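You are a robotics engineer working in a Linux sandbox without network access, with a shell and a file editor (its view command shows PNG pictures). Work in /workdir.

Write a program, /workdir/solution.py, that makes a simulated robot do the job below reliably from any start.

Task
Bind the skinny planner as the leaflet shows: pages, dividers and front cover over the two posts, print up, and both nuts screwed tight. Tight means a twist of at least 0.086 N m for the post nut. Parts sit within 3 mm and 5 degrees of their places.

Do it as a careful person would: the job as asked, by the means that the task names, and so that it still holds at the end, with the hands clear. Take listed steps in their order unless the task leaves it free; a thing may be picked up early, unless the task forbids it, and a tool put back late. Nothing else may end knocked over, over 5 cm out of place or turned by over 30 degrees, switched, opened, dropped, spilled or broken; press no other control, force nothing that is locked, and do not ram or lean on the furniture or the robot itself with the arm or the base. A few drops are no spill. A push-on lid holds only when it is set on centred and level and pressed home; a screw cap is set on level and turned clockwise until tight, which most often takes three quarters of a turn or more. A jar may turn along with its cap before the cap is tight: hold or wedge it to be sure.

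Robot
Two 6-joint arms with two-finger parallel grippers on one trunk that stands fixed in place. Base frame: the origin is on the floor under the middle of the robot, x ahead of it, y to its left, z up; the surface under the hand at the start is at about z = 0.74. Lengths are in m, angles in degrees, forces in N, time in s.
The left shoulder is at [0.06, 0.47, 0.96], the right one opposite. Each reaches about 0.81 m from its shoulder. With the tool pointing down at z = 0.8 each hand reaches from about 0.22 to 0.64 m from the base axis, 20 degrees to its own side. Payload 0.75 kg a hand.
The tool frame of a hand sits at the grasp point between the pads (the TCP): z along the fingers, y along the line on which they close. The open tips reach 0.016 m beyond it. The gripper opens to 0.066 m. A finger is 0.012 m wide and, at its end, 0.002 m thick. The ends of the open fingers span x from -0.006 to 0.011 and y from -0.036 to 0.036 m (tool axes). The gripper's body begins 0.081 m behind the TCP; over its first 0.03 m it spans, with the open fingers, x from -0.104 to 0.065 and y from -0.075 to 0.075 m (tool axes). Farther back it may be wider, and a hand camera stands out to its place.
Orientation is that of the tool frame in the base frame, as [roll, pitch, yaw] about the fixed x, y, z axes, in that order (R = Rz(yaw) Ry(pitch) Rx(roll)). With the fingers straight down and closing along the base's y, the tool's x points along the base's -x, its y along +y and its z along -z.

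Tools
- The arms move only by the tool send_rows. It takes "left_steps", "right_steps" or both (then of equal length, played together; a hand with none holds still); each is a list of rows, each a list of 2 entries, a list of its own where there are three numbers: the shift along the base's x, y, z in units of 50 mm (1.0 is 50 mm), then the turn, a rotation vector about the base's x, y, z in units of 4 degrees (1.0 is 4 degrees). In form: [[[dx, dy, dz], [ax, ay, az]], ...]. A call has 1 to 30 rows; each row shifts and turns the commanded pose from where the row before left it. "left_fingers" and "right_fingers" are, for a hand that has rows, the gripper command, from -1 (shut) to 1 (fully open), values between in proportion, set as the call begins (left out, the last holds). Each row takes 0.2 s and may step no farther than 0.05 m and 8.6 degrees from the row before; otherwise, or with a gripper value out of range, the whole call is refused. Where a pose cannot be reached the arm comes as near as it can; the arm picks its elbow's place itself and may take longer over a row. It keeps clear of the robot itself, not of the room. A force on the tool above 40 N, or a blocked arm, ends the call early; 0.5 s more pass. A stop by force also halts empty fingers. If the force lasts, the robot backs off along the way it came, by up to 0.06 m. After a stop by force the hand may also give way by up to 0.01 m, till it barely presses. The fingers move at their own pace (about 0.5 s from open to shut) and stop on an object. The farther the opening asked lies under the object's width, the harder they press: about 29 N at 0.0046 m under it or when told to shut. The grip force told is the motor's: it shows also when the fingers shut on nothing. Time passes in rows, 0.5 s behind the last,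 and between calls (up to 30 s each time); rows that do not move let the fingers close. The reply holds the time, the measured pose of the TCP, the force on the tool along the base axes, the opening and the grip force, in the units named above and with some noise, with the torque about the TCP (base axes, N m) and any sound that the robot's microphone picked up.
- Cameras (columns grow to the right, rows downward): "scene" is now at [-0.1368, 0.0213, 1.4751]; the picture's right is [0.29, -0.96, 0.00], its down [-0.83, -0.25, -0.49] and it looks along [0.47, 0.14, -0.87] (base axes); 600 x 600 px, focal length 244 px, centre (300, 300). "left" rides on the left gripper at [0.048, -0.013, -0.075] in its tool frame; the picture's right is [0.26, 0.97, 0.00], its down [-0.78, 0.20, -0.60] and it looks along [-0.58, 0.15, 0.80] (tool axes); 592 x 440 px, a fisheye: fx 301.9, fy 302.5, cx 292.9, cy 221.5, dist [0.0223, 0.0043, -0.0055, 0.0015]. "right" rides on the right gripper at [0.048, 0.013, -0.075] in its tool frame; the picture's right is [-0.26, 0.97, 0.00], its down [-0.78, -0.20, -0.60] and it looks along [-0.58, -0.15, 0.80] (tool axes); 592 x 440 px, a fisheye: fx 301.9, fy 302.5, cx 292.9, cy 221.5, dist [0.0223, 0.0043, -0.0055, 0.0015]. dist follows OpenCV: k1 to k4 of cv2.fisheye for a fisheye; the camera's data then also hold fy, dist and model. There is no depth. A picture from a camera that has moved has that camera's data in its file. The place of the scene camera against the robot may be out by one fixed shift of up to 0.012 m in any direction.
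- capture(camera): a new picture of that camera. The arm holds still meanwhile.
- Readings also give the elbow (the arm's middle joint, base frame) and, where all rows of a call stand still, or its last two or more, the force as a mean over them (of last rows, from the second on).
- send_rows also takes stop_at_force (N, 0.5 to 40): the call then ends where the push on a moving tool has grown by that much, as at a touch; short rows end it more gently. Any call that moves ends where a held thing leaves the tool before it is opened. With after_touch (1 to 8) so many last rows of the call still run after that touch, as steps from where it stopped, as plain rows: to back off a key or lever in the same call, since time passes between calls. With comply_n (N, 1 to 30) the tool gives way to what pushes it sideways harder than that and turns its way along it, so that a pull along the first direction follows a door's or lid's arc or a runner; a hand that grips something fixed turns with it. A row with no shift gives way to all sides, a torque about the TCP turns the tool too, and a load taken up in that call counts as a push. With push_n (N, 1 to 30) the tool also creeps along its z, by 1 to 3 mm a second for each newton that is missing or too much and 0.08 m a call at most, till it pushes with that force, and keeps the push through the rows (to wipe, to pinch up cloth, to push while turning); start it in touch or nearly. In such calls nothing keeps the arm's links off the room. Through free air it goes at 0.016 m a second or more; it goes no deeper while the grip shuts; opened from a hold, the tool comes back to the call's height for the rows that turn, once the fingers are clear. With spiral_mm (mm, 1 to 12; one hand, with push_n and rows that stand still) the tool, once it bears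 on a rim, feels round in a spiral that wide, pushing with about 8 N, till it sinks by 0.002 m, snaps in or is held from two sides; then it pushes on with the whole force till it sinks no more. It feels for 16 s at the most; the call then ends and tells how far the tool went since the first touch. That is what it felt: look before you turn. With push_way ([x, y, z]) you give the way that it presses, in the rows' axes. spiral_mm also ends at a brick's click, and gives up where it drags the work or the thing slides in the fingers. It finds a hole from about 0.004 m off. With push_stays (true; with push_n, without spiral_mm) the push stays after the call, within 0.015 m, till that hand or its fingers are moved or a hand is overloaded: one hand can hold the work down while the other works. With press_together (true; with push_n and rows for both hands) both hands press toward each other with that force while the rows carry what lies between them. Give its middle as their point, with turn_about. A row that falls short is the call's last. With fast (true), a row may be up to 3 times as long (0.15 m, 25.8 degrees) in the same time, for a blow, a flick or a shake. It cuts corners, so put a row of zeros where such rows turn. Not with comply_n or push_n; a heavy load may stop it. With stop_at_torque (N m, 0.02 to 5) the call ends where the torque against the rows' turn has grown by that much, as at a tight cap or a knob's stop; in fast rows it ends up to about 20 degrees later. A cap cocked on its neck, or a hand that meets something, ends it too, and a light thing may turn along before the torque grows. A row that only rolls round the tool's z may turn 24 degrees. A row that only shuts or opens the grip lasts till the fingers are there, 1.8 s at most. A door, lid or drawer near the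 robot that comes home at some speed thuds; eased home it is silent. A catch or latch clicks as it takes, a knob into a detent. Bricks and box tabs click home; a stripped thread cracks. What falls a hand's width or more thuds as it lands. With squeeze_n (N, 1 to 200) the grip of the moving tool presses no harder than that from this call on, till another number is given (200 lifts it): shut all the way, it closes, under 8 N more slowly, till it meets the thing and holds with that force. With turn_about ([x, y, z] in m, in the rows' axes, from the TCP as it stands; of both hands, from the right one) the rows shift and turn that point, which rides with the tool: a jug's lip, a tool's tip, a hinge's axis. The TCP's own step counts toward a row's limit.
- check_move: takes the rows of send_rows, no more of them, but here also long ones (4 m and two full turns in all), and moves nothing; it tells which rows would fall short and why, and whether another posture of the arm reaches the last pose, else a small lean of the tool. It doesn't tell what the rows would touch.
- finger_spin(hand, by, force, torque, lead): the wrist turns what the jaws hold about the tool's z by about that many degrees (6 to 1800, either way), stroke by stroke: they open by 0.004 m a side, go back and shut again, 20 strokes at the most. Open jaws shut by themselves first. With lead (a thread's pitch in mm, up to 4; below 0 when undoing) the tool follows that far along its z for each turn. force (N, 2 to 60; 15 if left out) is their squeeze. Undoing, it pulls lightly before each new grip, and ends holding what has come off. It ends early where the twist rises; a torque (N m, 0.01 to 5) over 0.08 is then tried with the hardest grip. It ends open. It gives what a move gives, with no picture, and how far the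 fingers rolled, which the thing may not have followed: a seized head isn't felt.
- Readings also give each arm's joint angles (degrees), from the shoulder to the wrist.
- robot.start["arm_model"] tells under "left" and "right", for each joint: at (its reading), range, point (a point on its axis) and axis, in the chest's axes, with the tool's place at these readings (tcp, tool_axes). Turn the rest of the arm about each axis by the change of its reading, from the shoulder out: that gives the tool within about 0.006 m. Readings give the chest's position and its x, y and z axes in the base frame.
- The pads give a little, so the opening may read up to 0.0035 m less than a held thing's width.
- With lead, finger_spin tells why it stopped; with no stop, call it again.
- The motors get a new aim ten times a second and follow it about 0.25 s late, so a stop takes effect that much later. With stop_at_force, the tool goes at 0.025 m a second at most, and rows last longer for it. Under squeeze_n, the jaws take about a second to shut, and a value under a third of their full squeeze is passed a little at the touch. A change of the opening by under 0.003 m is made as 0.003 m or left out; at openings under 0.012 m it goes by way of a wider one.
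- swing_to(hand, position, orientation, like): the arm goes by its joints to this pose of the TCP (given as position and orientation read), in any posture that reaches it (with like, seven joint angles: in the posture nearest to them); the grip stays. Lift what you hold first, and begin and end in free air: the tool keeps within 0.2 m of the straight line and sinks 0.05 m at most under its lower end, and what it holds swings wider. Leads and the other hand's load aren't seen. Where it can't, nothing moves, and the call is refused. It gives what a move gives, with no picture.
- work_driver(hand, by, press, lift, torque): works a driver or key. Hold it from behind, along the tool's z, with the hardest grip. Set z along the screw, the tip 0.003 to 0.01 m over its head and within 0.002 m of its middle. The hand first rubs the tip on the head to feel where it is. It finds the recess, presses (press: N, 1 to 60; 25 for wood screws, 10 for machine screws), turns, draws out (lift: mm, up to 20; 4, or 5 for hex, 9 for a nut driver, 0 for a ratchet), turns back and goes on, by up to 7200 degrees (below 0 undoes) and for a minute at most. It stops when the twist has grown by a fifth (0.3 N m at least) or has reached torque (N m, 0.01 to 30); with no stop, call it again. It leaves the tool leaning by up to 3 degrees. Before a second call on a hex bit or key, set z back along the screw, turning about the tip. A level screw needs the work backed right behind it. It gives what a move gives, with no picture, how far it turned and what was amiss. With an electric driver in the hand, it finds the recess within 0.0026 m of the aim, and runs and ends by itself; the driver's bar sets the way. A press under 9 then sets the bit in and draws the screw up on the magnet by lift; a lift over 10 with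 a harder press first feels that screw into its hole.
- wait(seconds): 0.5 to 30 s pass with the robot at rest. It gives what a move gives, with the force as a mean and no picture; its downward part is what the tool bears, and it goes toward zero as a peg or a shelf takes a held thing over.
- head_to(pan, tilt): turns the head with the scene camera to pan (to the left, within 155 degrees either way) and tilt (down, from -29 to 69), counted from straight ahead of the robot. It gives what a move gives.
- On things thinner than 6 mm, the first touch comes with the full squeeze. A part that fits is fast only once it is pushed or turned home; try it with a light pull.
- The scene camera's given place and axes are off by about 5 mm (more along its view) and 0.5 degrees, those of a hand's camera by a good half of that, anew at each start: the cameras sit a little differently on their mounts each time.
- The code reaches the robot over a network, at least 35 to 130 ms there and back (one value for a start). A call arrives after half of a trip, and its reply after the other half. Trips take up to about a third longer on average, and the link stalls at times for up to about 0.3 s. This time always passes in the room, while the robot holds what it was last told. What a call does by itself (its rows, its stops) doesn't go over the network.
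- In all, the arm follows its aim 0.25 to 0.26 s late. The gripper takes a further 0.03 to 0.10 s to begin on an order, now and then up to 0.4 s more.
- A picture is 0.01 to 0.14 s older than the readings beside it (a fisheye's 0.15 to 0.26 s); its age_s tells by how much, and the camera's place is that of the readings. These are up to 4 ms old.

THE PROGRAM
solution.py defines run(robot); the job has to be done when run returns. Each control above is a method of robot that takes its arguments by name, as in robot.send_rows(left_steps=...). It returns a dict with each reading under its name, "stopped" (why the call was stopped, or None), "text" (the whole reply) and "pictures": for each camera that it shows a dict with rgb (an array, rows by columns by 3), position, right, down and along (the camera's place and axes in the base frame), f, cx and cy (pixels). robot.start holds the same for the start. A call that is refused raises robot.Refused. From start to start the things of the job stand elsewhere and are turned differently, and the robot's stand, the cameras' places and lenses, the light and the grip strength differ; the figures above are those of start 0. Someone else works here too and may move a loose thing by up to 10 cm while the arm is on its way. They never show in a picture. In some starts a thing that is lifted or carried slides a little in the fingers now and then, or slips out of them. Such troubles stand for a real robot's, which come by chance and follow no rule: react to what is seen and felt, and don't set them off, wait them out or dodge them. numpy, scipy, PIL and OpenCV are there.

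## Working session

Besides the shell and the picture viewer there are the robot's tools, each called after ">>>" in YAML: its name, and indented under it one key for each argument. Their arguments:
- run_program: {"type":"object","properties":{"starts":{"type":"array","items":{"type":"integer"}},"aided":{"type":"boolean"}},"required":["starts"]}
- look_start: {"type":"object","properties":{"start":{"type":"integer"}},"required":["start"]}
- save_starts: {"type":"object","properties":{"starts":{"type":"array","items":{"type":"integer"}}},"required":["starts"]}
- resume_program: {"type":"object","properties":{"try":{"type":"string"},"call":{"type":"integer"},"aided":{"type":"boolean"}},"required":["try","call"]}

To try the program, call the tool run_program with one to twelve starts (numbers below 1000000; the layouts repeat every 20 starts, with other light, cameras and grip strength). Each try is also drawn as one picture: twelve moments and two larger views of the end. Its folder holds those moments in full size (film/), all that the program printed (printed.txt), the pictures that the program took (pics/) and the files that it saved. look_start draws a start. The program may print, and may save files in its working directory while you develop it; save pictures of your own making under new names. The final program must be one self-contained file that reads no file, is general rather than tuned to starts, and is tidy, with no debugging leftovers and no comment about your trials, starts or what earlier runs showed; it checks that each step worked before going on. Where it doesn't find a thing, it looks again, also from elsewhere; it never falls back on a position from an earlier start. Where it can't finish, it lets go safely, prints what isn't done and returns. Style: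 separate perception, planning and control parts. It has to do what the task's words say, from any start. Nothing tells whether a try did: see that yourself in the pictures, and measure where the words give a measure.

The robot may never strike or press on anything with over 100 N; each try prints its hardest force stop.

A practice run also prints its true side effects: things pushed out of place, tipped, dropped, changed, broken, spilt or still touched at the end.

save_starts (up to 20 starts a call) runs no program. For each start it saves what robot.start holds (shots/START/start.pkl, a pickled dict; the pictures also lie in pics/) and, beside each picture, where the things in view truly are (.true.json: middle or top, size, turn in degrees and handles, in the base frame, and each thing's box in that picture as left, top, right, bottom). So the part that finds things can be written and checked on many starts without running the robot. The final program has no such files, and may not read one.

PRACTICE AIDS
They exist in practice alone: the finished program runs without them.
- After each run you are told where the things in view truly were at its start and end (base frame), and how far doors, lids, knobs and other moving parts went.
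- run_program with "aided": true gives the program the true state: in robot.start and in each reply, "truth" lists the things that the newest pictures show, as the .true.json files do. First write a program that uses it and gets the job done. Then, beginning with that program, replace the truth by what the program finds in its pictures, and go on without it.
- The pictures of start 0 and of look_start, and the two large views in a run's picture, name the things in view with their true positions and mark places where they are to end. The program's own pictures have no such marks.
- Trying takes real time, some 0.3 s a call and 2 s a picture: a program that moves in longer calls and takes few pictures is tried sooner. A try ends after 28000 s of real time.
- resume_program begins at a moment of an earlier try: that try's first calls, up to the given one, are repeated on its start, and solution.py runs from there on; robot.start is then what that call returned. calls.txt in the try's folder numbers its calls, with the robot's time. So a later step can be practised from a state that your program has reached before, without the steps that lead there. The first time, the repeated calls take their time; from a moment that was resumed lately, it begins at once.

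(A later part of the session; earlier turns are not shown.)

```bash
cd /workdir && wc -l src/* && ls runs | tail -30
```

```text
  116 src/a_head.py
  172 src/b_edges.py
  127 src/c_fit.py
   96 src/d_find.py
  183 src/e_sight.py
  172 src/f_model.py
  275 src/g_plan.py
  183 src/h_arm.py
  148 src/i_find.py
  411 src/j_task.py
 1883 total
005_start4
006_start9
007_start9
008_start8
009_start8
010_start8
011_start8
012_start8
013_start8
014_start28
014_start8
015_start28
015_start48
015_start68
015_start8
016_start0
017_start100
017_start103
017_start110
017_start117
018_start200
018_start202
018_start203
018_start205
018_start207
018_start209
018_start210
018_start214
018_start217
018_start219
```

```bash
cd /workdir && cat src/j_task.py
```

```text
# ======================================================================================
# Control: the job
# ======================================================================================

@dataclass
class Load:
    """A part in the hand, with the tool's pose in its frame and the place that it came from."""
    part: Part
    grip: np.ndarray
    origin: np.ndarray


class Binder(Crew):
    """Does the job step by step. Each step checks its result and raises Setback if it's amiss."""
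    ATTEMPTS = 8
    SHEET_SQUEEZE, FULL_SQUEEZE = 15, 200
    SNUG, TIGHT = 0.06, 0.09
    PLANNER_VIEWS = [shift(-25 * MM, -85 * MM), shift(-10 * MM, 70 * MM)]

    def __init__(self, robot):
        super().__init__(robot)
        self.builder = None
        self.load = None
        self.home = None
        self.is_planner_lost = False
        self.wedges = {}
        self.nuts_set, self.nuts_tight = set(), set()

    # ---- Taking and putting down

    def choose_leg(self, part, place, goal):
        arms = [arm for arm in self.arms if arm.model.landmarks]
        for leg in plan_route(self.bench, self.builder, arms, part, place, goal):
            start, end = (spot @ grip_at(part, leg.hold, full_depth(part)) for spot in (leg.start, leg.end))
            if self.use(leg.arm).accepts(lifted(start), start, lifted(start), lifted(end), end):
                return leg
        return None

    def approach(self, part, goal):
        """Brings a hand above the part, ready for the next leg of its way; gives that leg and the picture."""
        for place in self.whereabouts(part):
            for is_measured in (False, True, True, True):
                leg = self.choose_leg(part, place, goal)
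                if leg is None:
                    place = None if is_measured else self.inspect(part, place)
                else:
                    leg.arm.travel(leg.start @ grip_at(part, leg.hold, full_depth(part)))
                    picture = leg.arm.look()
                    place = self.measure(picture, part, leg.start)
                    if place is not None and is_near(place, leg.start, 10 * MM, 5 * DEG):
                        leg.start = place
                        return leg, picture
                if place is None:
                    break
        raise Setback(f"the {part.name} can't be found or reached")

    def pick(self, part, leg):
        """Takes the part. Where the ground leaves little room, the fingertips come down on it."""
        arm, place = self.arm, leg.start
        depth = free_depth(self.bench, part, place, leg.hold)
        grip, deeper = (grip_at(part, leg.hold, depth + more) for more in (0, 2 * MM))
        touches = depth < 4 * MM and self.bench.bears(place @ deeper, opening_for(part))
        grip = deeper if touches else grip
        goal = place @ grip
        self.load = Load(part, grip, place)
        arm.grip(opening_for(part))
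        arm.move(place @ shift(z=14 * MM) @ grip, pace=8 * MM)
        if part is NUT or (depth < 4 * MM and not touches):
            arm.settle(arm.angles_for(goal), lambda: is_near(arm.tool, goal, 1.3 * MM))
        else:
            arm.move(goal, pace=3 * MM, rest=1, trust=0.0)
        if not is_near(arm.tool, goal, 5 * MM):
            raise Setback(f"the fingers didn't get down round the {part.name}")
        grip[[0, 2], 3] = (inverse(place) @ arm.tool)[[0, 2], 3]
        arm.grip(0, squeeze_n=self.FULL_SQUEEZE if part is NUT else self.SHEET_SQUEEZE)
        if not arm.holds(part):
            raise Setback(f"the fingers didn't close on the {part.name}")
        arm.rise()

    def look_with_load(self):
        """Measures how the load sits in the fingers, and gives the picture with the load masked."""
        arm, load = self.arm, self.load
        picture = arm.look()
        fit = sight_held(picture, load.part, arm.tool @ inverse(load.grip)) if arm.holds(load.part) else None
        if fit is None:
            raise Setback(f"the {load.part.name} isn't in the fingers as it was taken")
        load.grip = inverse(fit.place) @ arm.tool
        hide_part(picture, load.part, fit.place)
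        return picture

    def let_go(self):
        self.arm.grip(self.arm.opening + 20 * MM)
        self.load = None
        self.arm.rise()
        self.arm.grip(FULL_OPENING)

    def lower_and_let_go(self, place, gap):
        """Lets the load go `gap` above its place, or higher where the fingertips need the room."""
        part, goal = self.load.part, place @ self.load.grip
        rise = max(gap, 0.5 * MM - self.bench.headroom(goal, part))
        self.arm.move(shift(z=rise) @ goal, pace=3 * MM, rest=2, trust=0.0)
        self.bench.places[part].insert(0, place)
        self.let_go()

    def put_down(self, place):
        self.arm.move(shift(z=14 * MM) @ place @ self.load.grip, pace=8 * MM)
        self.lower_and_let_go(place, 1 * MM)

    def fetch(self, part, goal):
        """Gets the part into the builder's hand, by way of a relay where it's out of that arm's reach.

        Tells whether it did; it doesn't for a sheet that turns out to be on the posts already.
        """
        for _ in range(4):
            leg, picture = self.approach(part, goal)
            if part is not NUT and self.note_if_bound(picture, part, leg.start):
                return False
            self.pick(part, leg)
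            if leg.is_last:
                return True
            self.arm.travel(leg.end @ self.load.grip)
            self.look_with_load()
            self.put_down(leg.end)
        raise Setback(f"the {part.name} doesn't get nearer to the planner")

    def recover(self):
        """Frees the hand: a part that it still holds goes back, a lost one is expected under it."""
        arm, load, bench = self.arm, self.load, self.bench
        if load is not None:
            below = bench.landing(load.part, arm.tool @ inverse(load.grip))
            if arm.holds(load.part):
                spots = [bench.resting_pose(load.part, load.origin), *bench.relay_spots(load.part)]
                spots = (spot for spot in spots if spot is not None and strain(arm.model, spot @ load.grip) < np.inf)
                spot = next(spots, below)
                arm.travel(spot @ load.grip)
                return self.put_down(spot)
            self.lost_at[load.part] = below
        if arm is not None and (load is not None or arm.opening < FULL_OPENING - 3 * MM):
            self.let_go()

    # ---- The planner

    def sight_planner(self, picture):
        """Measures the planner anew, and tells whether the picture shows it about where it was."""
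        bench, known = self.bench, self.bench.planner
        fit = sight_level_sheet(picture, bench.top, known)
        if fit is None or fit.support < SURE:
            moved = sight_sheet(picture, bench.top, known)
            if moved is not None and moved.support > SURE and tilt_of(moved.place) < 3 * DEG:
                fit = fit if is_near(moved.place @ ENDS[1], known, 8 * MM, 8 * DEG) else moved
        self.is_planner_lost = fit is None
        if fit is not None:
            bench.planner = levelled(self.learn_from(picture, fit, bench.stack_z))
        return fit is not None and is_near(bench.planner, known, 12 * MM, 6 * DEG)

    def find_planner_if_lost(self):
        if self.is_planner_lost:
            self.is_planner_lost = False
            self.bench.planner = self.find(self.bench.top)

    def post_frame(self, picture, posts):
        """The planner's frame at the height of the posts' ends, with these posts where the picture shows them."""
        frame = shift(z=POST_TOP_Z - self.bench.stack_z) @ self.bench.planner
        fit = sight_posts(picture, frame, posts)
        return levelled(fit.place) if fit.support > 0.5 else frame

    def choose_slide(self, goals):
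        arm = self.use(self.builder)
        for slide in plan_slides(self.bench, arm.model, goals)[:12]:
            tools = [place @ slide.grip for place in slide.way]
            if arm.accepts(lifted(tools[0]), *tools):
                return slide
        raise Setback("there's no way to slide the planner")

    def slide_planner(self, goals):
        """Takes the planner by its sides and slides it to the best of the goals; gives that goal."""
        arm, bench = self.use(self.builder), self.bench
        for _ in range(3):
            slide = self.choose_slide(goals)
            arm.travel(bench.planner @ slide.grip)
            if self.sight_planner(arm.look()):
                break
        else:
            raise Setback("the planner isn't where it was")
        arm.move(shift(z=14 * MM) @ bench.planner @ slide.grip, pace=8 * MM)
        arm.move(bench.planner @ slide.grip, pace=3 * MM, rest=1, trust=0.0)
        arm.grip(0, squeeze_n=self.SHEET_SQUEEZE)
        if not arm.holds(bench.top):
            raise Setback("the fingers didn't close on the planner")
        try:
            for place, pace in zip(slide.way[1:], (10 * MM, 10 * MM, 5 * MM)):
                arm.move(at_height(place, bench.stack_z) @ slide.grip, pace=pace, rest=2, trust=0.5)
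        finally:
            bench.planner = levelled(arm.tool @ inverse(slide.grip), bench.stack_z)
        self.let_go()
        if not self.sight_planner(arm.look()) or not is_near(bench.planner, slide.way[-1], 10 * MM, 6 * DEG):
            raise Setback("the planner didn't get to where it was slid")
        return slide.way[-1]

    # ---- The sheets

    def note_if_bound(self, picture, part, place):
        """Tells whether the sheet lies flat on the others with both posts in its holes, and notes it."""
        seat = at_height(self.bench.planner, self.bench.stack_z + part.thickness)
        if not is_near(place, seat, 20 * MM, 20 * DEG) or abs((place - seat)[2, 3]) > 2 * MM or tilt_of(place) > 2 * DEG:
            return False
        if sight_posts(picture, levelled(place, (POST_TOP_Z + (place - seat)[2, 3])), POSTS).support < 0.3:
            return False
        self.bench.bind(part, place)
        return True

    def thread_sheet(self):
        """Brings the held sheet's holes over the posts and lets it down onto the planner."""
        arm, load, bench = self.arm, self.load, self.bench
        holes, blind_looks = POSTS - [0, 0, load.part.thickness], 0
        for _ in range(5):
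            tool = at_height(bench.planner, POST_TOP_Z + load.part.thickness) @ load.grip
            views = [tool @ view for view in self.PLANNER_VIEWS if strain(arm.model, tool @ view) < np.inf] or [tool]
            arm.travel(views[blind_looks % len(views)])
            picture = self.look_with_load()
            if not self.sight_planner(picture):
                blind_looks += self.is_planner_lost
                continue
            frame = self.post_frame(picture, POSTS)
            above = frame @ shift(z=load.part.thickness)
            arm.set_on(above @ load.grip, carry(inverse(load.grip), holes))
            self.look_with_load()
            if carry(arm.tool @ inverse(load.grip), holes)[:, 2].max() < frame[2, 3] - 2.5 * MM:
                seat = at_height(above, bench.planner[2, 3] + load.part.thickness)
                return self.lower_and_let_go(seat, 2.5 * MM)
        raise Setback(f"the {load.part.name} didn't go onto the posts")

    def bind_sheet(self, part):
        bench = self.bench
        self.find_planner_if_lost()
        if not self.fetch(part, at_height(bench.planner, POST_TOP_Z + part.thickness)):
            return
        self.thread_sheet()
        picture = self.arm.look()
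        place = self.measure(picture, part, bench.places[part][0])
        if place is None or not self.note_if_bound(picture, part, place):
            raise Setback(f"the {part.name} doesn't lie flat on the planner")

    # ---- The nuts

    def is_wedged(self, post):
        return post in self.wedges and is_near(self.bench.planner, self.wedges[post], 15 * MM, 10 * DEG)

    def wedge_planner(self, post):
        """Slides the planner to a tray that keeps it from turning along with this post's nut."""
        bench, model = self.bench, self.builder.model
        self.home = bench.planner if self.home is None else self.home
        goal = self.choose_slide(wedges(bench, model, post, bench.trays)).way[-1]
        tray = self.sight_tray(self.builder, min(bench.trays, key=lambda tray: apart(tray, goal)))
        self.wedges = {post: self.slide_planner(wedges(bench, model, post, [tray]))}

    def set_nut(self, post):
        """Sets the held nut on a post; gives the tool's pose with the nut at the thread's start."""
        arm, load, bench = self.arm, self.load, self.bench
        for attempt in range(5):
            goal = nut_goal(arm.model, bench.posts()[post]) @ load.grip
            arm.travel(self.view_of_post(post, goal, attempt))
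            picture = self.look_with_load()
            if not self.sight_planner(picture):
                continue
            if not self.is_wedged(post):
                raise Setback("the planner has left its place by the tray")
            end = self.post_frame(picture, POSTS[[post]]) @ shift(*POSTS[post])
            goal = at_height(nut_goal(arm.model, end), end[2, 3] + NUT.thickness) @ load.grip
            arm.set_on(goal, carry(inverse(load.grip), [[0, 0, -NUT.thickness]]))
            if (arm.tool - goal)[2, 3] < -1.8 * MM:
                self.load = None
                self.nuts_set.add(post)
                return pose(goal[:3, :3], [*arm.tool[:2, 3], goal[2, 3] - 4 * MM])
        raise Setback("the nut didn't go onto its post")

    def view_of_post(self, post, tool, attempt):
        """A pose above the tool's from which the camera sees a post and most of the planner."""
        centre = self.bench.planner[:2, 3] * 0.4 + self.bench.posts()[post][:2, 3] * 0.6
        above = pose(tool[:3, :3], [*centre, TRAVEL_Z + (10 + 15 * (attempt % 2)) * MM])
        return above @ shift(x=-25 * MM)

    def nut_on(self, post):
        """Looks at a post; gives the pose of the nut on it, or None."""
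        arm, bench = self.use(self.builder), self.bench
        for attempt in range(3):
            arm.travel(self.view_of_post(post, nut_goal(arm.model, bench.posts()[post]) @ DOWN, attempt))
            picture = arm.look()
            if self.sight_planner(picture):
                goal = nut_goal(arm.model, bench.posts()[post])
                return sight_nut_on_post(picture, at_height(goal, bench.planner[2, 3] + NUT.thickness))
        raise Setback("the planner isn't where it was")

    def reach_for_nut(self, place):
        """Brings the open fingers round a nut that is on its post; gives the tool's pose."""
        arm, tool = self.arm, place @ grip_at(NUT, np.eye(4), 6 * MM)
        arm.grip(opening_for(NUT))
        arm.move(lifted(tool), shift(z=14 * MM) @ tool, pace=8 * MM)
        arm.settle(arm.angles_for(tool), lambda: is_near(arm.tool, tool, 1.3 * MM))
        return tool

    def take_hold_of_nut(self, angles, force):
        """Closes the fingers on the nut and presses it down with about that force."""
        arm = self.arm
        aim = angles + arm.bias
        arm.send([aim] * 2 + [aim + arm.pressing(force)] * 3, **arm.fingers(0), squeeze_n=self.FULL_SQUEEZE)
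        if not arm.holds(NUT):
            raise Setback("the fingers didn't close on the nut on its post")

    def turn_nut(self, by, step, torque):
        """Turns clockwise till the twist has grown by `torque`; gives the angle and whether it has."""
        arm = self.arm
        start, count = arm.angles[5], int(np.ceil(by / step))
        aims = [arm.aim - Arm.WRIST * by * min(row / count, 1) for row in range(1, count + 3)]
        if not arm.send(aims, stop_at_torque=torque) and "torque" not in str(arm.reply["stopped"]):
            raise Setback(f"the turning of the nut was cut short ({arm.reply['stopped']})")
        return start - arm.angles[5], bool(arm.reply["stopped"])

    def wind_back(self, held, angles):
        """Eases off the nut at the angles `held`, opens, and turns the wrist back to `angles`."""
        arm = self.arm
        ahead = Arm.WRIST * (arm.angles - angles)
        arm.send([held + arm.bias + Arm.WRIST * (arm.angles - held)])
        shares = np.linspace(1, 0, int(abs(ahead[5]) / (22.5 * DEG)) + 3)
        arm.send([arm.aim] + [angles + arm.bias + share * ahead for share in shares], **arm.fingers(25 * MM))
        arm.bias += 0.3 * (angles - arm.angles) * (1 - Arm.WRIST)

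    def screw_down(self, tool, turns):
        """Turns the nut stroke by stroke, slowly near the end of its turns, till it twice bears the full twist."""
        arm = self.arm
        angles = arm.angles_for(tool)
        regrip = arm.angles_for(at_height(tool, self.bench.stack_z + 4 * MM + TIP_DEPTH))
        left, press, stopped, stops = turns * 2 * np.pi, 10, False, 0
        while left > -2 * np.pi and stops < 6:
            self.take_hold_of_nut(angles, press)
            is_quick = left > 370 * DEG and not stopped
            stroke = (270 * DEG, 22.5 * DEG, self.SNUG) if is_quick else (90 * DEG, 5 * DEG, self.TIGHT)
            was_stopped, (turned, stopped) = stopped, self.turn_nut(*stroke)
            self.wind_back(angles, regrip)
            if was_stopped and stopped and turned < 35 * DEG:
                return True
            angles, press, left, stops = regrip, 6, left - turned, stops + stopped
        return False

    def fit_nut(self, post):
        bench = self.bench
        self.find_planner_if_lost()
        place = self.nut_on(post) if post in self.nuts_set else None
        if not self.is_wedged(post):
            self.wedge_planner(post)
            place = None if place is None else self.nut_on(post)
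        if place is None:
            self.fetch(NUT, nut_goal(self.builder.model, bench.posts()[post]))
            is_tight = self.screw_down(self.set_nut(post), THREAD_TURNS)
        else:
            is_tight = self.screw_down(self.reach_for_nut(place), self.gap_under(place) / THREAD_PITCH)
        self.let_go()
        place = self.nut_on(post)
        if not is_tight or place is None or self.gap_under(place) > 2.5 * MM:
            raise Setback("the nut doesn't sit tight on its post")
        self.nuts_tight.add(post)

    def gap_under(self, nut):
        return max(0, nut[2, 3] - NUT.thickness - self.bench.planner[2, 3])

    # ---- The whole job

    def meet_planner(self):
        """Finds the back cover. The arm next to it will build the planner."""
        self.bench.planner = self.calibrate(BACK_COVER)
        self.builder = self.arm

    def meet_sheet(self, part):
        """Finds a sheet that hasn't been seen yet, and what lies round it."""
        if not self.bench.places[part]:
            self.bench.places[part] = [self.calibrate(part)]
            self.survey(self.bench.places[part][0])

    def slide_home(self):
        self.find_planner_if_lost()
        self.slide_planner([(0, self.home)])

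    def persist(self, attempts, step, *arguments):
        """Tries a step till it works, and tells whether it did."""
        for _ in range(attempts):
            try:
                self.recover()
                step(*arguments)
                return True
            except (Setback, self.robot.Refused) as setback:
                print(f"Setback: {setback}.")
        return False

    def work(self):
        steps = [(self.meet_planner,)]
        steps += [(step, part) for step in (self.meet_sheet, self.bind_sheet) for part in LEAFLET_ORDER]
        steps += [(self.fit_nut, post) for post in range(len(POSTS))]
        if all(self.persist(self.ATTEMPTS, *step) for step in steps):
            self.persist(2, self.slide_home)
        self.persist(self.ATTEMPTS, self.park)

    def undone(self):
        sheets = [f"the {part.name} not bound" for part in LEAFLET_ORDER if part not in self.bench.bound]
        return sheets + [f"nut {post + 1} not tight" for post in range(len(POSTS)) if post not in self.nuts_tight]


def run(robot):
    binder = Binder(robot)
    binder.work()
    undone = binder.undone()
    print("Not done: " + ", ".join(undone) + "." if undone else "The planner is bound and both nuts are tight.")
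```

```bash
cd /workdir && cat src/a_head.py src/g_plan.py
```

```text
"""Binds the skinny planner: six sheets over the two posts of the back cover, then two nuts.

Lengths are in metres and angles in radians unless a name or comment says otherwise.
A pose is a 4 x 4 matrix. A sheet's frame lies in the middle of its printed face, with x
towards its heading, y towards its holes and z out of the print.
"""
from dataclasses import dataclass, field
from functools import cached_property
from itertools import product

import cv2
import numpy as np
from scipy.optimize import linprog
from scipy.spatial.transform import Rotation

MM = 1e-3
DEG = np.pi / 180


# ======================================================================================
# Geometry
# ======================================================================================

def pose(rotation=np.eye(3), position=(0, 0, 0)):
    matrix = np.eye(4)
    matrix[:3, :3] = rotation
    matrix[:3, 3] = position
    return matrix


def turn(vector):
    return Rotation.from_rotvec(vector).as_matrix()


def shift(x=0.0, y=0.0, z=0.0):
    return pose(position=(x, y, z))


def flat_pose(x, y, z, yaw):
    return pose(turn([0, 0, yaw]), (x, y, z))


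def tipped(about_x=0.0, about_y=0.0):
    return pose(turn([about_x, about_y, 0]))


ENDS = (np.eye(4), flat_pose(0, 0, 0, np.pi))


def at_height(matrix, z):
    return shift(z=z - matrix[2, 3]) @ matrix


def inverse(matrix):
    return pose(matrix[:3, :3].T, -matrix[:3, :3].T @ matrix[:3, 3])


def carry(matrix, points):
    return np.asarray(points) @ matrix[:3, :3].T + matrix[:3, 3]


def nudge(vector):
    """The pose for a small shift and turn, given as six numbers."""
    return pose(turn(vector[3:6]), vector[:3])


def as_vector(matrix):
    return np.r_[matrix[:3, 3], Rotation.from_matrix(matrix[:3, :3]).as_rotvec()]


def difference(to, start):
    """Shift and turn from one pose to another, in the axes that both are given in."""
    return as_vector(pose(to[:3, :3] @ start[:3, :3].T, to[:3, 3] - start[:3, 3]))


def nearest_rotation(matrix):
    u, _, vt = np.linalg.svd(matrix)
    return u @ vt


def yaw_of(matrix):
    return np.arctan2(matrix[1, 0], matrix[0, 0])


def tilt_of(matrix):
    return np.arccos(np.clip(matrix[2, 2], -1, 1))


def levelled(matrix, z=None):
    return flat_pose(matrix[0, 3], matrix[1, 3], matrix[2, 3] if z is None else z, yaw_of(matrix))


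def is_near(one, other, distance, angle=np.pi):
    step = difference(one, other)
    return np.linalg.norm(step[:3]) < distance and np.linalg.norm(step[3:]) <= angle


def apart(one, other):
    """The distance between two poses as seen from above."""
    return np.linalg.norm((one - other)[:2, 3])


def wrapped(angle):
    return (angle + np.pi) % (2 * np.pi) - np.pi


def unit(vectors):
    return vectors / np.maximum(np.linalg.norm(vectors, axis=-1, keepdims=True), 1e-12)


def jacobian(function, at, steps):
    value = function(at)
    columns = [(function(at + step) - value) / size for step, size in zip(np.diag(steps), steps)]
    return value, np.array(columns).T


# ======================================================================================
# Planning: what lies where, and the ways to move it
# ======================================================================================

class Bench:
    """What is known to be on the table: loose parts, trays, and the planner, by its top sheet's pose."""

    def __init__(self):
        self.places = {part: [] for part in [*LEAFLET_ORDER, NUT]}
        self.trays = []
        self.planner = None
        self.bound = [BACK_COVER]

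    @property
    def top(self):
        return self.bound[-1]

    @property
    def stack_z(self):
        return TABLE_Z + sum(part.thickness for part in self.bound)

    def usual_height(self, part):
        if part is self.top:
            return self.stack_z
        return (TRAY_FLOOR_Z if part is NUT else RAIL_Z) + part.thickness

    def bind(self, part, place):
        self.bound.append(part)
        self.places[part] = []
        self.planner = levelled(place, self.stack_z)

    def note_tray(self, tray):
        self.trays = [other for other in self.trays if apart(other, tray) > 0.2] + [tray]

    def posts(self):
        return [at_height(self.planner @ shift(*post), POST_TOP_Z) for post in POSTS]

    def is_on_sheet(self, points):
        """Whether any of the points lies over a loose sheet."""
        return any((np.abs(carry(inverse(sheet), points)[:, :2]) < [70 * MM, 32 * MM]).all(1).any()
                   for part in LEAFLET_ORDER for sheet in self.places[part])

    def solids(self):
        """Everything on the table as boxes: the pose of the top face, its length and its width."""
        for tray, (x, y, length, width, z) in product(self.trays, TRAY_BOXES):
            yield at_height(tray @ shift(x * MM, y * MM), z), length * MM, width * MM
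        for part, places in self.places.items():
            for place in places:
                yield place, part.length, part.width
        yield self.planner, self.top.length, self.top.width
        for post in self.posts():
            yield post, 2 * HOLE_RADIUS, 2 * HOLE_RADIUS

    def ground(self, points, margin=0.0):
        """The height of the highest thing within `margin` of each point."""
        heights = np.full(len(points), TABLE_Z)
        for face, length, width in self.solids():
            tops = face[2, 3] - (points[:, :2] - face[:2, 3]) @ face[:2, 2] / face[2, 2]
            local = (np.c_[points[:, :2], tops] - face[:3, 3]) @ face[:3, :2]
            inside = (np.abs(local) < np.array([length, width]) / 2 + margin).all(1)
            heights[inside] = np.maximum(heights, tops)[inside]
        return heights

    def headroom(self, tool, part):
        """How far the fingertips stay above the ground while they close on a part or leave it."""
        tips = [carry(tool, finger_ends(opening)) for opening in np.linspace(part.width, opening_for(part), 3)]
        return (np.tile(tips[0][:, 2], 3) - self.ground(np.vstack(tips), 3 * MM)).min()

    def bears(self, tool, opening):
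        """Whether the ground would stop the fingertips before the tool got there."""
        tips = carry(tool, finger_ends(opening))
        return (tips[:, 2] < self.ground(tips)).any()

    def landing(self, part, place):
        """A level pose on the highest thing under the part."""
        points = NUT.underside(place) if part is NUT else carry(place, part.footprint)
        return levelled(place, self.ground(points).max() + part.thickness)

    def resting_pose(self, part, place):
        """How the part would lie if it were put down there; None where it wouldn't lie still and clear."""
        place = levelled(place)
        points = NUT.underside(place) if part is NUT else carry(place, part.footprint)
        for others, clearance in ((self.places[NUT], 25 * MM), ([self.planner], 80 * MM)):
            if any(np.linalg.norm(points[:, :2] - other[:2, 3], axis=1).min() < clearance for other in others):
                return None
        if self.is_on_sheet(points[np.linalg.norm(points[:, :2] - place[:2, 3], axis=1) < 30 * MM]):
            return None
        heights = self.ground(points)
        if part is NUT:
            is_flat = self.ground(points, 8 * MM).max() - heights.min() < 1 * MM
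            return at_height(place, heights.max() + NUT.thickness) if is_flat else None
        terms = np.c_[np.ones(len(points)), part.footprint[:, :2]]
        planes = np.array([linprog([1, x * MM, y * MM], -terms, -heights, bounds=(None, None)).x
                           for x, y in ((8, 0), (-8, 8), (-8, -8))])
        z, slope_x, slope_y = planes.mean(0)
        if np.ptp(terms @ planes.T, axis=1).max() > 1.5 * MM or np.hypot(slope_x, slope_y) > 0.22:
            return None
        return at_height(place, z) @ tipped(slope_y, -slope_x) @ shift(z=part.thickness)

    def relay_spots(self, part):
        """Places at the trays' near corners where a part can wait for its next grip."""
        if part is NUT:
            spots = [shift(x * MM, y * MM) for x, y in product((-80, -110), (-185, -100, -70, 70, 100, 185))]
        else:
            along = [shift(-72 * MM, y * MM) for y in (-86, -74, 74, 86)]
            across = [flat_pose(-90 * MM, y * MM, 0, np.pi / 2) for y in (-114, -100, 100, 114)]
            spots = [spot @ end for spot, end in product(TRAY_SLOTS + along + across, ENDS)]
        spots = [self.resting_pose(part, tray @ spot) for tray, spot in product(self.trays, spots)]
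        return [spot for spot in spots if spot is not None]

    def turning_point(self, place):
        """The point nearest to a place at which the planner can be turned without meeting anything."""
        point = np.minimum(place[:3, 3], [FARTHEST_SLIDE_X - 70 * MM, np.inf, np.inf])
        for tray in self.trays:
            x, y, z = carry(inverse(tray), point)
            point = carry(tray, [x, np.sign(y) * max(abs(y), TRAY_SIDE + 90 * MM), z])
        return point


TRAVEL_Z = 0.816
NEAREST_FINGER_X, NEAREST_POST_X, FARTHEST_SLIDE_X = 0.212, 0.28, 0.49
WEDGE_GAP, WEDGE_ANGLE = 5 * MM, 8 * DEG
LEANS = np.arange(-30, 31, 7.5) * DEG
RELAY_COST = 2.5


def lifted(tool):
    """The pose above, at which the hand and its load pass over everything."""
    return at_height(tool, max(tool[2, 3], TRAVEL_Z + 40 * MM * np.sin(tilt_of(tool @ DOWN))))


def opening_for(part):
    return min(part.width + 20 * MM, FULL_OPENING)


def full_depth(part):
    """How far the fingertips should reach below a part's top."""
    return (8 if part in (NUT, LEAFLET_ORDER[-1]) else 10) * MM


def grip_at(part, hold, depth):
    """The tool's pose in the part's frame."""
    middle = part.thickness / 2
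    return shift(z=-middle) @ hold @ shift(z=TIP_DEPTH + middle - depth) @ DOWN


def free_depth(bench, part, place, hold):
    """The depth of grip that the ground round the part leaves room for."""
    headroom = bench.headroom(place @ grip_at(part, hold, full_depth(part)), part)
    return full_depth(part) + min(0, headroom - 0.5 * MM)


def holds(part, leans):
    """The ways to hold a part, each with its cost: upright and by the middle is best."""
    slides, ends = ([0], [np.eye(4)]) if part is NUT else ((0, -20, 20, -36, 36), ENDS)
    return [(abs(lean) / (10 * DEG) + abs(slide) / 10, shift(slide * MM) @ end @ tipped(0, lean))
            for lean, slide, end in product(leans, slides, ends)]


def stances(part, place):
    """The poses that a part at this place may be taken to have: a nut is round."""
    if part is not NUT:
        return [place]
    return [flat_pose(*place[:3, 3], yaw) for yaw in np.arange(0, 360, 30) * DEG]


def strain(model, tool):
    """How awkward a low pose of the tool and the pose above it are; infinite if they won't do."""
    too_near = carry(tool, finger_ends(FULL_OPENING))[:, 0].min() < NEAREST_FINGER_X
    leans_out = carry(tool, HAND_BODY)[:, 0].max() > tool[0, 3] + 135 * MM
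    low = None if too_near or leans_out else model.reach(tool)
    high = None if low is None else model.reach(lifted(tool))
    if high is None or abs(high[5] - low[5]) > np.pi:
        return np.inf
    leeway = min(model.leeway(low), model.leeway(high)) / DEG
    return max(0, 10 / leeway - 1) + 0.1 * abs(low[5]) if leeway > 2 else np.inf


@dataclass
class Leg:
    """One arm's way of taking a part from one place to another."""
    cost: float
    arm: object
    hold: np.ndarray
    start: np.ndarray
    end: np.ndarray
    is_last: bool = False


def plan_legs(bench, arm, part, place, ends, leans, enough):
    """The cheapest few ways for an arm to take the part from its place to one of the ends."""
    legs = []
    for cost, hold in sorted(holds(part, leans), key=lambda option: option[0]):
        if len(legs) >= enough and cost > legs[enough - 1].cost:
            break
        grip = grip_at(part, hold, full_depth(part))
        starts = [(strain(arm.model, start @ grip), start) for start in stances(part, place)]
        starts = [(effort, start) for effort, start in starts if effort < np.inf]
        if not starts:
            continue
        end_effort, end = min(((strain(arm.model, end @ grip), end) for end in ends), key=lambda pair: pair[0])
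        for effort, start in starts if end_effort < np.inf else []:
            depth = free_depth(bench, part, start, hold)
            if depth > 0:
                shallowness = (full_depth(part) - depth) / (2 * MM)
                legs.append(Leg(cost + effort + end_effort + shallowness, arm, hold, start, end))
        legs.sort(key=lambda leg: leg.cost)
    return legs[:enough]


def plan_route(bench, builder, arms, part, place, goal):
    """Yields first legs of the part's way to its goal, best first: straight there or by a relay."""
    def last_legs(start, enough):
        return plan_legs(bench, builder, part, start, [goal], [0] if part is NUT else LEANS, enough)

    legs = last_legs(place, 4)
    for leg in legs:
        leg.is_last = True
    yield from (leg for leg in legs if leg.cost < RELAY_COST)
    legs = [leg for leg in legs if leg.cost >= RELAY_COST]
    for spot in bench.relay_spots(part):
        for onward, arm in product(last_legs(spot, 1), arms):
            for leg in plan_legs(bench, arm, part, place, stances(part, spot), LEANS, 3 if part is NUT else 1):
                leg.cost += RELAY_COST + onward.cost
                legs.append(leg)
    yield from sorted(legs, key=lambda leg: leg.cost)


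def nut_goal(model, post):
    """The nut's pose on top of a post, turned so that the wrist has a whole stroke before it."""
    for yaw in (0, np.pi):
        place = flat_pose(*post[:2, 3], POST_TOP_Z + NUT.thickness, yaw)
        angles = model.reach(place @ DOWN)
        if angles is not None:
            return place @ flat_pose(0, 0, 0, 133 * DEG - angles[5])
    return place


@dataclass
class Slide:
    """A way of sliding the planner over the table: the tool's pose in its frame, and its poses."""
    cost: float
    grip: np.ndarray
    way: list


def wedges(bench, model, post, trays):
    """Poses in which the planner can't turn along with this post's nut, each with its cost.

    The corner that is farthest from the post then swings against the side of a tray.
    """
    found = []
    from_corner = flat_pose(0, 0, 0, -WEDGE_ANGLE) @ shift(-bench.top.length / 2, bench.top.width / 2) @ ENDS[post]
    for tray, side, along in product(trays, ENDS, np.arange(-80, 81, 20) * MM):
        wall = at_height(tray @ side @ shift(along, TRAY_SIDE + WEDGE_GAP), bench.stack_z)
        place = wall @ from_corner
        end = at_height(place @ shift(*POSTS[post]), POST_TOP_Z)
        faces_planner = (inverse(wall) @ bench.planner)[1, 3] > -20 * MM
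        if faces_planner and end[0, 3] > NEAREST_POST_X and bench.top.underside(place)[:, 0].max() < FARTHEST_SLIDE_X:
            found.append((abs(along) / (40 * MM) + 2 * strain(model, nut_goal(model, end) @ DOWN), place))
    return found


def plan_slides(bench, model, goals):
    """The ways to slide the planner to one of the goals, given with their costs; best first."""
    slides, start = [], bench.planner
    for (cost, goal), end in product(goals, ENDS):
        grip, point = grip_at(bench.top, end, 12 * MM), bench.turning_point(goal)
        way = [start, pose(start[:3, :3], point), pose(goal[:3, :3], point), goal]
        cost += np.mean([strain(model, place @ grip) for place in way]) + apart(start, goal) / 0.15
        if cost < np.inf:
            rolls = np.abs(np.diff([model.reach(place @ grip)[5] for place in way]))
            if rolls.max() < np.pi:
                slides.append(Slide(cost + 0.4 * rolls.sum(), grip, way))
    return sorted(slides, key=lambda slide: slide.cost)
```

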